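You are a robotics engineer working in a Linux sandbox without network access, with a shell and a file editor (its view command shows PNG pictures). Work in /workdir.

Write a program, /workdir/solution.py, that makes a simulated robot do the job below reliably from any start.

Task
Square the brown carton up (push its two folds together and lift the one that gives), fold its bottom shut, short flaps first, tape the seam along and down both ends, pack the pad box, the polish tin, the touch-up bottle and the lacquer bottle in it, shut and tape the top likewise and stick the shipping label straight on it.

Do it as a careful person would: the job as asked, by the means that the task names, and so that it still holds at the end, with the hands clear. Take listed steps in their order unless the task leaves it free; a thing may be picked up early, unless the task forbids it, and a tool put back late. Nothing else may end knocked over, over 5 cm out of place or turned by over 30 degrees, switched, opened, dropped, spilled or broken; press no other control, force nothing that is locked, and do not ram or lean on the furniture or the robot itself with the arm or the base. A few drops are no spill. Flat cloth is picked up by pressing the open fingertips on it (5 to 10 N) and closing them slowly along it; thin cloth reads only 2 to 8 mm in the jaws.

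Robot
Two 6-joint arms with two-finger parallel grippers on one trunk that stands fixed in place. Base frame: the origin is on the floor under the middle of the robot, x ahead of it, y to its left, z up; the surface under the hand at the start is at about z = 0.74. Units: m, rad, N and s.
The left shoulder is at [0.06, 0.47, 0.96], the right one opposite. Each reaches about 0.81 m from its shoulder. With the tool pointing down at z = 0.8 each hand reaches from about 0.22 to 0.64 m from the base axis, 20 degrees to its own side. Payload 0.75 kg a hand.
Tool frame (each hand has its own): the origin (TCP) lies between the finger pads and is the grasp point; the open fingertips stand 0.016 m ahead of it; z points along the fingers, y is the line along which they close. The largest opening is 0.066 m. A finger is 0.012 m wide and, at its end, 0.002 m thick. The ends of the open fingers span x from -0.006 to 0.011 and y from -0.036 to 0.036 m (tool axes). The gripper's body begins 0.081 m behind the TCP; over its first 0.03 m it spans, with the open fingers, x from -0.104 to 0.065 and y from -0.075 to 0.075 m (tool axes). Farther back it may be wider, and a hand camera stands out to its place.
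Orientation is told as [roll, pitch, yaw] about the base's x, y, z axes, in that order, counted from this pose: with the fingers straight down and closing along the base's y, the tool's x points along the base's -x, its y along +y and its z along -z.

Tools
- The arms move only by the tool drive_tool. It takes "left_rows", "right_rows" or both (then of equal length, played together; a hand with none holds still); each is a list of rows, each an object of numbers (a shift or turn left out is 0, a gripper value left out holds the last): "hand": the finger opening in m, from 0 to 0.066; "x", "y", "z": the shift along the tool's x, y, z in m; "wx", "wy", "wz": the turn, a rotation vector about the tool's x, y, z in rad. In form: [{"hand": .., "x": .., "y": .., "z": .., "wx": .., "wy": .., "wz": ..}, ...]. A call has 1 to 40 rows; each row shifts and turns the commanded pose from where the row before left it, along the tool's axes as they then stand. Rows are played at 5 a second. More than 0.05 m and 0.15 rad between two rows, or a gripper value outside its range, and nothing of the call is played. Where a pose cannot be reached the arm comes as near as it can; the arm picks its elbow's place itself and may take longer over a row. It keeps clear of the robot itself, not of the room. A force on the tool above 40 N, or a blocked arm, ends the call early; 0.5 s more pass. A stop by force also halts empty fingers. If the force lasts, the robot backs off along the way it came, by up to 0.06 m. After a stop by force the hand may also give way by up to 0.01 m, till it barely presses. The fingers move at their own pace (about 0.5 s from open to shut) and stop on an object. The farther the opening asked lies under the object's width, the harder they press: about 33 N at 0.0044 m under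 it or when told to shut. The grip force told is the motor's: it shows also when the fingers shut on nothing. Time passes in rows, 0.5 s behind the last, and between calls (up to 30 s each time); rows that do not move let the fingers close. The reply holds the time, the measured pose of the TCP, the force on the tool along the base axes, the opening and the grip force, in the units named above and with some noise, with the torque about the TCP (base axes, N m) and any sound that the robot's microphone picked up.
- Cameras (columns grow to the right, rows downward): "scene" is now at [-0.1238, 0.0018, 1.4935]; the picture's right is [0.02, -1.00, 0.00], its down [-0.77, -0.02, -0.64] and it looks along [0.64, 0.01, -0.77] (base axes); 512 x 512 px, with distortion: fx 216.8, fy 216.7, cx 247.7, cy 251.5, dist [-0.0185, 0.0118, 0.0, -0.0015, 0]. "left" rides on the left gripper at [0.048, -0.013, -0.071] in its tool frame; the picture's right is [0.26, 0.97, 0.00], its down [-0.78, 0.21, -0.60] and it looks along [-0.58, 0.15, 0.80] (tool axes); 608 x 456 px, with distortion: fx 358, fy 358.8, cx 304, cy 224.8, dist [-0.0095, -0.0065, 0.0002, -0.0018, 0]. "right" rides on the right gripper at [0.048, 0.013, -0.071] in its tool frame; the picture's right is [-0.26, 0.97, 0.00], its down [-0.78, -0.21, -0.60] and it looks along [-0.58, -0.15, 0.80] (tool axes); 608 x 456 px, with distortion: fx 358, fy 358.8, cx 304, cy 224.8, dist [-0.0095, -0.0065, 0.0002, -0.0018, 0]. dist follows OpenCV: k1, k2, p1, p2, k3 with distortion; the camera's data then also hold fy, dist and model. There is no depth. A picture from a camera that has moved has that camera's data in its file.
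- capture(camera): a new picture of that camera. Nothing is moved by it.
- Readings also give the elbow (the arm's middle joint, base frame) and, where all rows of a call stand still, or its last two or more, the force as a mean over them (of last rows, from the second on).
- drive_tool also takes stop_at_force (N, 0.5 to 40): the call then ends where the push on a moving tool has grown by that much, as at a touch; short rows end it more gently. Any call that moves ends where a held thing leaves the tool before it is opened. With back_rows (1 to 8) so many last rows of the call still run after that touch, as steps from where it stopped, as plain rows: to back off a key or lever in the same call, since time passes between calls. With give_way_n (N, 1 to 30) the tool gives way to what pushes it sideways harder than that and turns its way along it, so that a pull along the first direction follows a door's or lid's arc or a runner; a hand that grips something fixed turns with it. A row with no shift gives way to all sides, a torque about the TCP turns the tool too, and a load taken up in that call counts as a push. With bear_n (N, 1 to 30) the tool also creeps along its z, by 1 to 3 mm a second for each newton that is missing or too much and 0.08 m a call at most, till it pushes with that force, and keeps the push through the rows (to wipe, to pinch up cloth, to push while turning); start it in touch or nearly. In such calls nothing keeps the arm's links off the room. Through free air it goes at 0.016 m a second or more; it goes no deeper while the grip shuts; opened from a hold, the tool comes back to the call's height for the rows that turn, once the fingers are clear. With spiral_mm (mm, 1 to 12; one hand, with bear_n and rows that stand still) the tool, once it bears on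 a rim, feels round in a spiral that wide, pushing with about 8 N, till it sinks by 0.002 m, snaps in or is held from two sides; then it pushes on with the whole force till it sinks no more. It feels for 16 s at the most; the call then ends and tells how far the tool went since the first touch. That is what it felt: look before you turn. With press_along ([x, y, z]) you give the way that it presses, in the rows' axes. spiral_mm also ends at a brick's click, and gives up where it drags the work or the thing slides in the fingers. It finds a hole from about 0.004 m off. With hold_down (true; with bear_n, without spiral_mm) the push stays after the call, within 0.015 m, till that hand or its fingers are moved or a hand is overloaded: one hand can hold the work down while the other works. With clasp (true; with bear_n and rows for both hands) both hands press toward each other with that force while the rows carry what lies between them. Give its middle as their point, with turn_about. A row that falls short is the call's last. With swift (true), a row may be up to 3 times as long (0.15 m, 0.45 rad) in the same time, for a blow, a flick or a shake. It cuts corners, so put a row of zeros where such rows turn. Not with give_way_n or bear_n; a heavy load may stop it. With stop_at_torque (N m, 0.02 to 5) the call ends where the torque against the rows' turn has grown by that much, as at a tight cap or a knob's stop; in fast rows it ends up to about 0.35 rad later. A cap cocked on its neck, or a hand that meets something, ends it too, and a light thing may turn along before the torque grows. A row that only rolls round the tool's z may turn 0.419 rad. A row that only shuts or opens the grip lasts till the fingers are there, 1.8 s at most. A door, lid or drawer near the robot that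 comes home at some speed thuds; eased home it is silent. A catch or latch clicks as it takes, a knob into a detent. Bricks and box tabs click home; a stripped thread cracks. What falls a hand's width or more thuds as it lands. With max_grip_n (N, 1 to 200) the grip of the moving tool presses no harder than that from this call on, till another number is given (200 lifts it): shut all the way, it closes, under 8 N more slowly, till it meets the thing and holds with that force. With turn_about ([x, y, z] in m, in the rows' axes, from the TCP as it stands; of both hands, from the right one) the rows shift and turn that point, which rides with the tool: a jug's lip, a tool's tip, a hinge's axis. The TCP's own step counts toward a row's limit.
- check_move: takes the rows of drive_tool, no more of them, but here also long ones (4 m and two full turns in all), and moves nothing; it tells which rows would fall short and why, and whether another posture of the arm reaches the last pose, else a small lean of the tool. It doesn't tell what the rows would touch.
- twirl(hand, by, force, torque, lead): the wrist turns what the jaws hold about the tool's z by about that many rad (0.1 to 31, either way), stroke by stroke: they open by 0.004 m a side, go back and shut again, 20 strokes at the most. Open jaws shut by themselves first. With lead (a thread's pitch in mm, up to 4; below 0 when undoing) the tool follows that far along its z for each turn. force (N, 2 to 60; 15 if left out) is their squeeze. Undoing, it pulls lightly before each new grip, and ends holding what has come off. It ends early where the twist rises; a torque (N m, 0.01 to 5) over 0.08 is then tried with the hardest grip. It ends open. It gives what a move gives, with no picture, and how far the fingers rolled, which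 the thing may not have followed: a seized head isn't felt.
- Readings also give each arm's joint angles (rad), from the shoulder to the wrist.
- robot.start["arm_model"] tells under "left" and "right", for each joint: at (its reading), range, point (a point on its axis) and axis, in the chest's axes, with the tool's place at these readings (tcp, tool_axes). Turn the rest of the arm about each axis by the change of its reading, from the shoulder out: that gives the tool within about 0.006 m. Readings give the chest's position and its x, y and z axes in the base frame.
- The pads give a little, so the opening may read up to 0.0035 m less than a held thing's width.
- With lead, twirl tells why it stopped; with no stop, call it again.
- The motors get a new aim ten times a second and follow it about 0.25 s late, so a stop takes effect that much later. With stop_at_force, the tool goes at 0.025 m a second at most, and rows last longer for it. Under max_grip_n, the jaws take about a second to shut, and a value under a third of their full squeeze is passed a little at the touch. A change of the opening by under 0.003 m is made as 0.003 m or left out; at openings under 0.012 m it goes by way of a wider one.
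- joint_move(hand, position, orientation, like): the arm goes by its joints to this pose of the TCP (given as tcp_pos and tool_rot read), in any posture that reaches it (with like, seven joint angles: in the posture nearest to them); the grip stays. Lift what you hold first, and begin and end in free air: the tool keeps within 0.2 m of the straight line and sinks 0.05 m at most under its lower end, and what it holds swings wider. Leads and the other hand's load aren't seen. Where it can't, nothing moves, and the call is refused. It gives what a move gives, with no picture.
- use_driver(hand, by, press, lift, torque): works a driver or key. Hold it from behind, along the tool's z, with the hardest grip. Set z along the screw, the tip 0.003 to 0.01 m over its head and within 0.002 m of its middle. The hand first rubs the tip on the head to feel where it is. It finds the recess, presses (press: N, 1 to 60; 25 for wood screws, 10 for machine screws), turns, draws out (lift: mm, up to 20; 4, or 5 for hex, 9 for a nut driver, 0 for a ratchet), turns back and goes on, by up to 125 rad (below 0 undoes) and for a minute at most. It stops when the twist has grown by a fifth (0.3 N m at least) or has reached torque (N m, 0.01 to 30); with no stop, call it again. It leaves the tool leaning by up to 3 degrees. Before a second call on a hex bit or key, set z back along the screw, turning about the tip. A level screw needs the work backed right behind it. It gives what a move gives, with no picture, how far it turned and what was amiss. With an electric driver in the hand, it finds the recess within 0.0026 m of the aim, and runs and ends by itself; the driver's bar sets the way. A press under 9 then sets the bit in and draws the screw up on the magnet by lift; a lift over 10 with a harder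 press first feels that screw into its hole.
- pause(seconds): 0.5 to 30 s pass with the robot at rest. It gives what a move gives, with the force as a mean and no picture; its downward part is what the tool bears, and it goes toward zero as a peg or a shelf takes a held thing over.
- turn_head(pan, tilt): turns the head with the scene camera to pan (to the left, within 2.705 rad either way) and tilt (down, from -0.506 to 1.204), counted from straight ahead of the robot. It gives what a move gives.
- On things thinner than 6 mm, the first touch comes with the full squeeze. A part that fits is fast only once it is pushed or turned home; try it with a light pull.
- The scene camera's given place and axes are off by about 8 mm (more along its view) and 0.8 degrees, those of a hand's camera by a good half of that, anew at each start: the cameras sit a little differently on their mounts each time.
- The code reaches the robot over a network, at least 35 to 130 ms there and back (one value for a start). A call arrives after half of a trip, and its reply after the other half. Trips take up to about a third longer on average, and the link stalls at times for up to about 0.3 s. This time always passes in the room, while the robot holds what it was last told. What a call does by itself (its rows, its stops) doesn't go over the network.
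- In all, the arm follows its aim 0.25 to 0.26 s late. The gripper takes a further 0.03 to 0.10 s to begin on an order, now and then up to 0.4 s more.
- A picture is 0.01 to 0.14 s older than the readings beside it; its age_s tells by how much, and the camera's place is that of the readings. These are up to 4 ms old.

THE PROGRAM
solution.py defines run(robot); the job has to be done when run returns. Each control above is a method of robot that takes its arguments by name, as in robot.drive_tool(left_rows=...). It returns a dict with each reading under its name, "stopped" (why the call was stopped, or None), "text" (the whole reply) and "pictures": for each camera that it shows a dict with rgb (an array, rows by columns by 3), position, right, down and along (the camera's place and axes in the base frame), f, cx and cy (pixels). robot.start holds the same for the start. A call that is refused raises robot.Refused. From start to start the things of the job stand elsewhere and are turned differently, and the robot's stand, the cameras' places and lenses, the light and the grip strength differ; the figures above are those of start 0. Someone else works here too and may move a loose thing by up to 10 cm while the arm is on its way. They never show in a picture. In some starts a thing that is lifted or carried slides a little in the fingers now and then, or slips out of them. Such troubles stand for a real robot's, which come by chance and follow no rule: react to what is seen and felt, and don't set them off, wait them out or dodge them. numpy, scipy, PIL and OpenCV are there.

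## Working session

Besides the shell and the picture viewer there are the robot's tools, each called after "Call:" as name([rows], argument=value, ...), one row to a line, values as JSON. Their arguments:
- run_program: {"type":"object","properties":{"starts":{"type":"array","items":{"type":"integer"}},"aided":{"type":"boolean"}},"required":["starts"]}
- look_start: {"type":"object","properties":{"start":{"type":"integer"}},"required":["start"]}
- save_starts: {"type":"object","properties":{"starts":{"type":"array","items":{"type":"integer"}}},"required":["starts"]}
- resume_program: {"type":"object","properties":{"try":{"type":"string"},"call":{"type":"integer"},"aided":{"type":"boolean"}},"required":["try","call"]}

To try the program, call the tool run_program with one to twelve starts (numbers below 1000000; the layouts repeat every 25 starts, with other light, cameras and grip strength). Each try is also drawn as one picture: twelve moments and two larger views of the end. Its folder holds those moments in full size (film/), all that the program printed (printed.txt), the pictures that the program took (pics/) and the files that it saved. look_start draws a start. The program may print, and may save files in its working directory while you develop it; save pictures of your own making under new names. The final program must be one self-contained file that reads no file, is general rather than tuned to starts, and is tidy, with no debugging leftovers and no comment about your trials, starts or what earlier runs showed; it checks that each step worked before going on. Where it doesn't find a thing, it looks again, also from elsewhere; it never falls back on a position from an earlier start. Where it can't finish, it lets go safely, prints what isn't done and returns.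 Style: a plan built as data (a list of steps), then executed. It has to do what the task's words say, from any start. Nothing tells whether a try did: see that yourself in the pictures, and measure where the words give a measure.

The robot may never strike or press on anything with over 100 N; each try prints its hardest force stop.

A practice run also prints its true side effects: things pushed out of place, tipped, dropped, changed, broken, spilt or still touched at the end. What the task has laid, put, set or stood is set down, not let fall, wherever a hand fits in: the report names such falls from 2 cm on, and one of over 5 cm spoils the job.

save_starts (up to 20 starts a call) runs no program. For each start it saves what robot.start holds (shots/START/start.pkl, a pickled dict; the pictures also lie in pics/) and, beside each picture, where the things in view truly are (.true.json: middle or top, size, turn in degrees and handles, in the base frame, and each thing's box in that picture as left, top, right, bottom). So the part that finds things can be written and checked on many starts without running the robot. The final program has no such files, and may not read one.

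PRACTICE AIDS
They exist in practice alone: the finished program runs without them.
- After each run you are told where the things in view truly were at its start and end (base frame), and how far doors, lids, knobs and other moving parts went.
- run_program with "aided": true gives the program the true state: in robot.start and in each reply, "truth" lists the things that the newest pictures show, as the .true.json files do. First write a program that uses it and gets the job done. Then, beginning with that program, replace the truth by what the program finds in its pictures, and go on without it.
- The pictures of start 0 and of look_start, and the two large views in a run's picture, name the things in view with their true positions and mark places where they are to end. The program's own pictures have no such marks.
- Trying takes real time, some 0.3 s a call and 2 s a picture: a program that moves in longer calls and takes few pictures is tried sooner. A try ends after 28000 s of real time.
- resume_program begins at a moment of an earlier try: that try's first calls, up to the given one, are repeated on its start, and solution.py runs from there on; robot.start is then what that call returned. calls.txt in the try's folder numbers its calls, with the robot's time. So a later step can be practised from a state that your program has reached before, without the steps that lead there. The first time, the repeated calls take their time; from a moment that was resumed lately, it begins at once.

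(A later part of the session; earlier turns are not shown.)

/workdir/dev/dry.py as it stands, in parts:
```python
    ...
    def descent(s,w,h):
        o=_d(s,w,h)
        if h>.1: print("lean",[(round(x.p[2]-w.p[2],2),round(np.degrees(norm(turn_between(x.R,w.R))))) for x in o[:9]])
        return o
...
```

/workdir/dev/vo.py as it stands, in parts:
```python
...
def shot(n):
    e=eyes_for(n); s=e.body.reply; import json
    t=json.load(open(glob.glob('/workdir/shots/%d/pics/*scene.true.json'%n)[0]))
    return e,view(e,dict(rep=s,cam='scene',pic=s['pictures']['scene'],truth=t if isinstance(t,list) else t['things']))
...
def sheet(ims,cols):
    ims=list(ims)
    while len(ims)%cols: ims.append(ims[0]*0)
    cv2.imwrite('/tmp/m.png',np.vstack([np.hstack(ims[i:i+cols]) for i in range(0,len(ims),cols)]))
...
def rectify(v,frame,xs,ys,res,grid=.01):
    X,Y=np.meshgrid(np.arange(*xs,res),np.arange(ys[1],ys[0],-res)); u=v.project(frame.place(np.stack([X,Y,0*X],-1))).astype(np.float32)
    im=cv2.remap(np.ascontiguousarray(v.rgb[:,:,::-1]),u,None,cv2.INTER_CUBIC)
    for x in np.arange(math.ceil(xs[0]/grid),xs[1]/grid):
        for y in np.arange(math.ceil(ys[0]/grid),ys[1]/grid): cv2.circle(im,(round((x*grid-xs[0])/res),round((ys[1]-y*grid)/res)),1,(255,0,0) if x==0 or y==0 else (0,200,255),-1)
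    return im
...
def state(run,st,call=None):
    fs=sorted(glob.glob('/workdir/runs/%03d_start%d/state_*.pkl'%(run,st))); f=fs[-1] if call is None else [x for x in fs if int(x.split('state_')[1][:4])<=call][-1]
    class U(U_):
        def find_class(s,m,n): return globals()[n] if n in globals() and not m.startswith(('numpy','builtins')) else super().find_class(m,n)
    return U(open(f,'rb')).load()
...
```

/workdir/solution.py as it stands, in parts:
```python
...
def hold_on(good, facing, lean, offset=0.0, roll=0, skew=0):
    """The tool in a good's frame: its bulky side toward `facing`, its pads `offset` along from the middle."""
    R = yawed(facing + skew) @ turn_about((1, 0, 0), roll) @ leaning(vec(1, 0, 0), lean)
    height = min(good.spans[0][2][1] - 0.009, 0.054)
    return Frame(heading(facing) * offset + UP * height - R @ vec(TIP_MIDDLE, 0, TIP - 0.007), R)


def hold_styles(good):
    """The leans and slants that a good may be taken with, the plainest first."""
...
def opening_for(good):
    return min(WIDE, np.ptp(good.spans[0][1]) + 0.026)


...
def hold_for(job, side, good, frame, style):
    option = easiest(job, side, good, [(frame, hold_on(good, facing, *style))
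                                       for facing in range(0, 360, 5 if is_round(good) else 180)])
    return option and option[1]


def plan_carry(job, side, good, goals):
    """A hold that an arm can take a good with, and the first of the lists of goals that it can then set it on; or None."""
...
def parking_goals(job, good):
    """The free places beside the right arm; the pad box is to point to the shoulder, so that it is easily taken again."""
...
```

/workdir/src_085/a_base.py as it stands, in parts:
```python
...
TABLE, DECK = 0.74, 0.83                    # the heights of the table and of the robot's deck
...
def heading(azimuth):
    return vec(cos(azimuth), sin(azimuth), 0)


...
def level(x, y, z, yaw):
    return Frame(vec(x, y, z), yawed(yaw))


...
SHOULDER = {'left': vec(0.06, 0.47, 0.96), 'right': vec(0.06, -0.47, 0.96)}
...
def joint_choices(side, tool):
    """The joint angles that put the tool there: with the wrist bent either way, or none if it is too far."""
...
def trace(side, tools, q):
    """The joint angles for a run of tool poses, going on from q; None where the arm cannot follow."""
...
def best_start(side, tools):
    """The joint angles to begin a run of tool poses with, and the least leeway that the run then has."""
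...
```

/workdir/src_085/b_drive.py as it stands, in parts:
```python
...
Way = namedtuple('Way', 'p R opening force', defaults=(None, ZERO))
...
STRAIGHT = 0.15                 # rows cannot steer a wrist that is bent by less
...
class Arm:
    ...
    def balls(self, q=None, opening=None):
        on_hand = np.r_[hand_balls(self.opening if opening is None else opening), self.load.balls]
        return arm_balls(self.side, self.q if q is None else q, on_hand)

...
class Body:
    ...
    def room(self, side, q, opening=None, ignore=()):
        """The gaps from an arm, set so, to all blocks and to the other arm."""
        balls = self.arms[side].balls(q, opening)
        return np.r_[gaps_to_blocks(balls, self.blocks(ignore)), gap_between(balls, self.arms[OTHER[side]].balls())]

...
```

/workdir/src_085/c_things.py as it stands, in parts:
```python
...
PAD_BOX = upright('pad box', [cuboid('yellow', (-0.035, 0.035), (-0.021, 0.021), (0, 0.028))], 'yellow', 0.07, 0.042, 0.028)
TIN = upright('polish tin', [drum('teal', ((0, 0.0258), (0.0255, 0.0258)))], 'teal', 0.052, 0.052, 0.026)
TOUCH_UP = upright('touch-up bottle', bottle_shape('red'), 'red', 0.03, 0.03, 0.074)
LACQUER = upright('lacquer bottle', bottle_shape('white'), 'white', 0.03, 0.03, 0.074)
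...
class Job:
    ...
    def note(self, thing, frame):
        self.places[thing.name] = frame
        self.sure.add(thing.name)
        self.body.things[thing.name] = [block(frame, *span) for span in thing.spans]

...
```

```bash
cd /workdir && export OMP_NUM_THREADS=1 OPENBLAS_NUM_THREADS=1 && cat > dev/why.py <<'EOF'
# why a hold is refused
def why(job, side, good, tool):
    l=max(map(leeway, joint_choices(side, tool)), default=-1)
    if l < 0.035: return 'reach%.2f'%l
    ways = descent(side, Way(*tool), 0.06, 1)
    start, least = best_start(side, ways)
    if least < 0.03: return 'descent%.2f'%least
    track = trace(side, ways, start); names=['table','deck','foot','foot','post']+[k for k,bs in job.body.things.items() if k!=good.name for _ in bs]+['arm']
    g=np.min([job.body.room(side, q, opening_for(good), [good.name]) for q in track[::-4]],0)[1:-1]
    q = track[-1]; balls = job.body.arms[side].balls(q, opening_for(good)); o = balls[:, 2] - balls[:, 3] - TABLE
    if g.min()<.002: return 'gap:%s%d'%(names[1+g.argmin()][:4],g.min()*1e3)
    if abs(q[4])<STRAIGHT: return 'straight'
    if o[[0,4]].min()<.002: return 'tip%d'%(o[[0,4]].min()*1e3)
    if o[8:].min()<.005: return 'body%d'%(o[8:].min()*1e3)
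    return 'ok'
EOF
cat > /tmp/t2.py <<'EOF'
exec(open('/workdir/dev/vo.py').read()); exec(open('/workdir/dev/why.py').read())
from collections import Counter
job=state(85,1)[0]; b=job.body
for g,p in ((TIN,(.497,-.489)),(TOUCH_UP,(.408,-.551)),(LACQUER,(.496,-.608))): job.note(g,level(*p,TABLE,0))
f=job.places['pad box']
for lean in (40,50,60):
  for off in (0,-.015,-.025):
    h=hold_on(PAD_BOX,0,lean,off)
    print(lean,off,why(job,'right',PAD_BOX,f*h),[[why(job,'right',PAD_BOX,fr*h) for fr in frs[:3]] for frs in parking_goals(job,PAD_BOX)])
print(plan_carry(job,'right',PAD_BOX,parking_goals(job,PAD_BOX)))
job=state(85,10)[0]; b=job.body
print({k:(v.p.round(3),round(v.yaw)) for k,v in job.places.items()}, b.things['backdrop'][0].frame.p)
EOF
python3 /tmp/t2.py; sed -n '/## set the goods/,$p' runs/085_start10/log.txt | cut -c1-180 | head -34
```

```text
40 0 reach-1.00 [['ok', 'ok', 'ok'], ['gap:lacq1', 'ok', 'gap:lacq-3'], ['ok', 'ok', 'ok']]
40 -0.015 reach-1.00 [['ok', 'gap:touc1', 'ok'], ['gap:lacq-11', 'ok', 'gap:lacq-4'], ['ok', 'gap:lacq-5', 'ok']]
40 -0.025 reach-0.16 [['ok', 'gap:touc-5', 'ok'], ['gap:lacq-17', 'ok', 'gap:lacq-6'], ['ok', 'gap:lacq-12', 'ok']]
50 0 reach-1.00 [['ok', 'gap:touc-9', 'ok'], ['gap:lacq-10', 'gap:poli-10', 'gap:lacq-8'], ['ok', 'gap:lacq-10', 'ok']]
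50 -0.015 reach-0.04 [['ok', 'gap:touc-10', 'ok'], ['gap:lacq-18', 'gap:poli-10', 'gap:lacq-10'], ['ok', 'gap:lacq-12', 'ok']]
50 -0.025 reach0.02 [['ok', 'gap:touc-13', 'ok'], ['gap:lacq-17', 'gap:poli-10', 'gap:lacq-15'], ['ok', 'gap:lacq-20', 'ok']]
60 0 reach-0.08 [['body-1', 'gap:touc-25', 'body-1'], ['gap:lacq-24', 'gap:poli-27', 'gap:lacq-25'], ['body-1', 'gap:lacq-26', 'body-1']]
60 -0.015 reach0.00 [['gap:foot0', 'gap:touc-15', 'body-1'], ['gap:lacq-18', 'gap:poli-27', 'gap:lacq-23'], ['body-1', 'gap:lacq-18', 'body-1']]
60 -0.025 straight [['gap:foot-9', 'gap:touc-18', 'gap:deck0'], ['gap:lacq-16', 'gap:poli-27', 'gap:lacq-23'], ['body-1', 'gap:lacq-24', 'body-1']]
None
{'tape gun': (array([0.547, 0.339, 0.769]), 1), 'label': (array([0.573, 0.242, 0.815]), 0), 'pad box': (array([ 0.396, -0.123,  0.74 ]), 0), 'polish tin': (array([0.57 , 0.138, 0.74 ]), 0), 'touch-up bottle': (array([ 0.577, -0.299,  0.74 ]), 0), 'lacquer bottle': (array([ 0.537, -0.129,  0.74 ]), 0)} [0.8882 0.     0.8229]
## set the goods aside #127 c40 t=214
   carry pad box right lean 7 (396 -123 740) -> (500 -490 740)
   meas #130 c41 confirm<pick_good pad box sup 1.00 seen 124 (395 -124 740) y0 err (-1 0 0) y0.0 tilt 0
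   meas #144 c42 confirm<carry pad box sup 1.00 seen 118 (500 -490 740) y-161 err (4 2 0) y0.2 tilt 0
   carry touch-up bottle right lean 9 (577 -299 740) -> (410 -550 740)
   meas #147 c43 confirm<pick_good touch-up bottle sup 0.81 seen 140 (578 -298 740) y0 err (3 3 0) y0.0 tilt 0
   > #153 stopped in row 8 (right hand): the held thing left the tool; the commanded pose is now the measured one | pick_good<carry
   FAIL #153 c43 stopped in row 8 (right hand): the held thing left the tool; the commanded pose is now the measured one @ set_goods_aside>carry>carry>pick_good
   LET GO #153 c43 t=262
   FAIL check #157 c43
   meas #163 c45 inspect<locate touch-up bottle sup 0.10 seen 182 None guess off (-40 -20 6) tilt 90
   hunt #169 c47 touch-up bottle (589 -289) y24 (531 -70) y-12 (584 -284) y0 | true (618 -277 734) y112
   meas #175 c49 inspect<locate touch-up bottle sup 0.58 seen 196 (588 -288 755) y21 err (-30 -11 21) y0.0 tilt 90
   carry lacquer bottle right lean 9 (537 -129 740) -> (410 -550 740)
   meas #178 c50 confirm<pick_good lacquer bottle sup 0.77 seen 138 (538 -128 740) y0 err (1 4 0) y0.0 tilt 0
   meas #194 c51 confirm<carry lacquer bottle sup 0.75 seen 139 (409 -548 740) y-42 err (5 0 0) y0.0 tilt 0
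   carry polish tin left lean 19 (570 138 740) -> (381 26 752)
   meas #197 c52 confirm<pick_good polish tin sup 1.00 seen 95 (571 139 740) y0 err (-1 3 0) y0.0 tilt 0
   meas #214 c53 confirm<carry polish tin sup 0.63 seen 82 (380 29 752) y-75 err (-2 1 0) y0.0 tilt 0
   carry polish tin right lean 9 (380 29 752) -> (500 -610 740)
   meas #218 c54 confirm<pick_good polish tin sup 0.59 seen 93 (380 31 752) y-75 err (-2 3 0) y0.0 tilt 0
   meas #234 c55 confirm<carry polish tin sup 0.93 seen 94 (503 -607 740) y-122 err (6 1 0) y0.0 tilt 0
   FAIL #234 c55 the touch-up bottle is out of reach @ set_goods_aside>plan_parking
   LET GO #234 c55 t=395
   FAIL check #236 c55
   FAIL #236 c55 the touch-up bottle is out of reach @ set_goods_aside>plan_parking
   LET GO #236 c55 t=398
   FAIL check #238 c55
   FAIL #238 c55 the touch-up bottle is out of reach @ set_goods_aside>plan_parking
   LET GO #238 c55 t=401
   FAIL check #240 c55
   FAIL #240 c55 the touch-up bottle is out of reach @ set_goods_aside>plan_parking
   LET GO #240 c55 t=404
   FAIL check #242 c55
```

```bash
cd /workdir && export OMP_NUM_THREADS=1 OPENBLAS_NUM_THREADS=1 && cat > /tmp/t3.py <<'EOF'
exec(open('/workdir/dev/vo.py').read())
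ims=[]
for n in range(25):
    e,v=shot(n)
    im=rectify(v,level(0,0,TABLE,90),(-1.1,0.1),(-0.95,-0.05),0.0035,.1)
    cv2.putText(im,str(n),(3,14),0,.5,(0,0,255),2); ims.append(im)
sheet(ims,5)
EOF
python3 /tmp/t3.py
```

```text
(no output)
```

View /tmp/m.png

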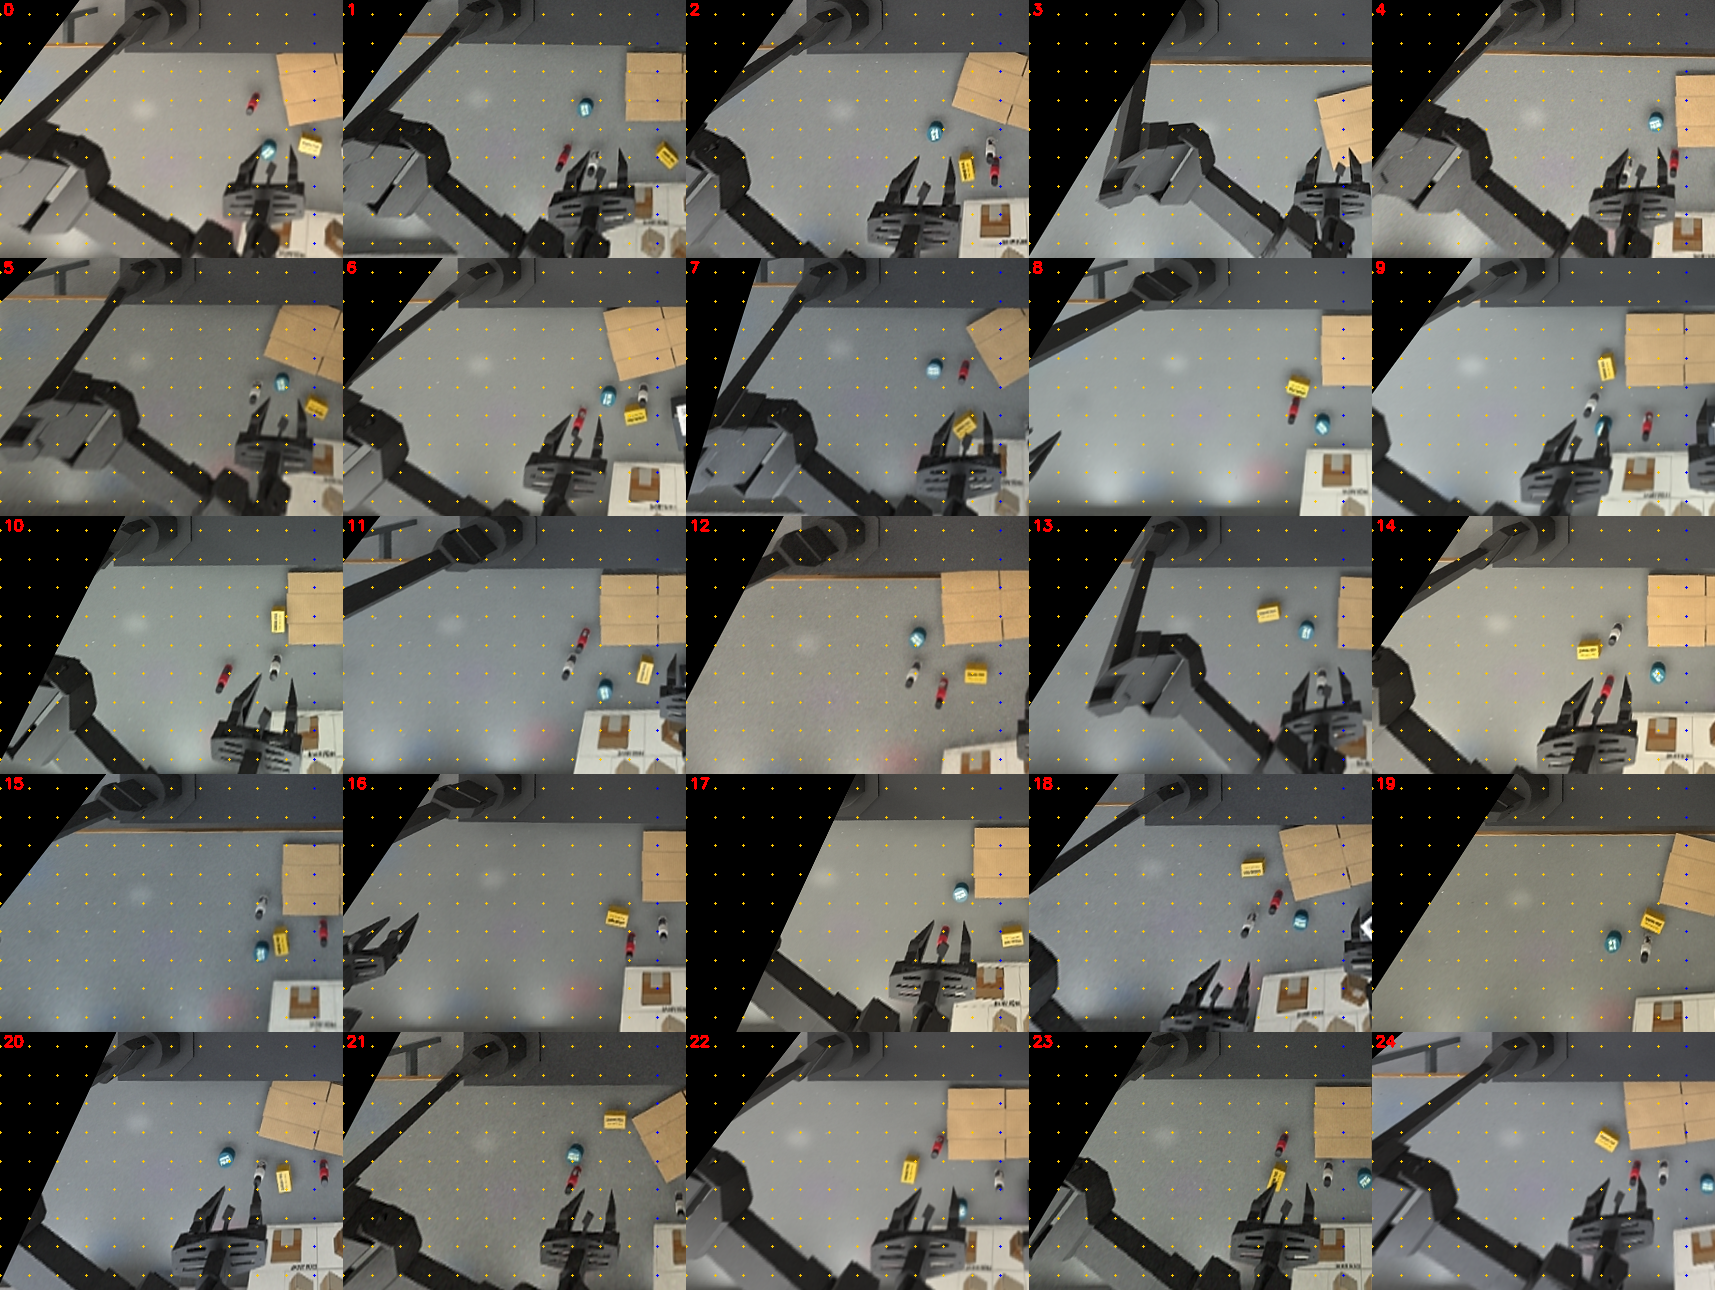

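```bash
cd /workdir && export OMP_NUM_THREADS=1 OPENBLAS_NUM_THREADS=1 && cat > /tmp/t4.py <<'EOF'
exec(open('/workdir/dev/vo.py').read()); exec(open('/workdir/dev/why.py').read())
job=state(85,1)[0]; b=job.body; b.things={}
def styles(leans,offs,rolls,skews): return sorted(itertools.product(leans,offs,rolls,skews),key=lambda s:np.abs(s)@(.5,800,2.5,2))
def best(S,psi):
    for d in np.arange(.80,.55,-.005):
        f=level(*(SHOULDER['right']+heading(25)*d)[:2],TABLE,25+psi)
        for s in S:
            if hold_for(job,'right',PAD_BOX,f,s): return '%.3f%s'%(d,str(s).replace(' ',''))
t=time.time()
for S in (hold_styles(PAD_BOX), styles((0,10,20,30,40,48,54,60),(0,-.015,-.03),(0,-8,8,-16,16),(0,-12,12,-24,24))):
    print(len(S),[best(S,psi) for psi in (0,15,30,45,60,75,90)],time.time()-t)
EOF
python3 /tmp/t4.py
```

```text
675 ['0.755(50,-0.025,0,0)', '0.755(50,-0.025,0,-10)', '0.755(50,-0.025,-8,-20)', '0.735(50,-0.025,-8,-20)', '0.720(40,-0.025,-16,-20)', '0.690(40,-0.015,-16,-20)', '0.665(20,0,-16,-20)'] 8.822336435317993
600 ['0.765(54,-0.03,0,0)', '0.765(54,-0.03,0,-12)', '0.760(54,-0.03,0,-24)', '0.745(48,-0.03,-8,-24)', '0.725(40,-0.03,-16,-24)', '0.695(40,0,-16,-24)', '0.670(30,0,-16,-24)'] 15.754876852035522
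```

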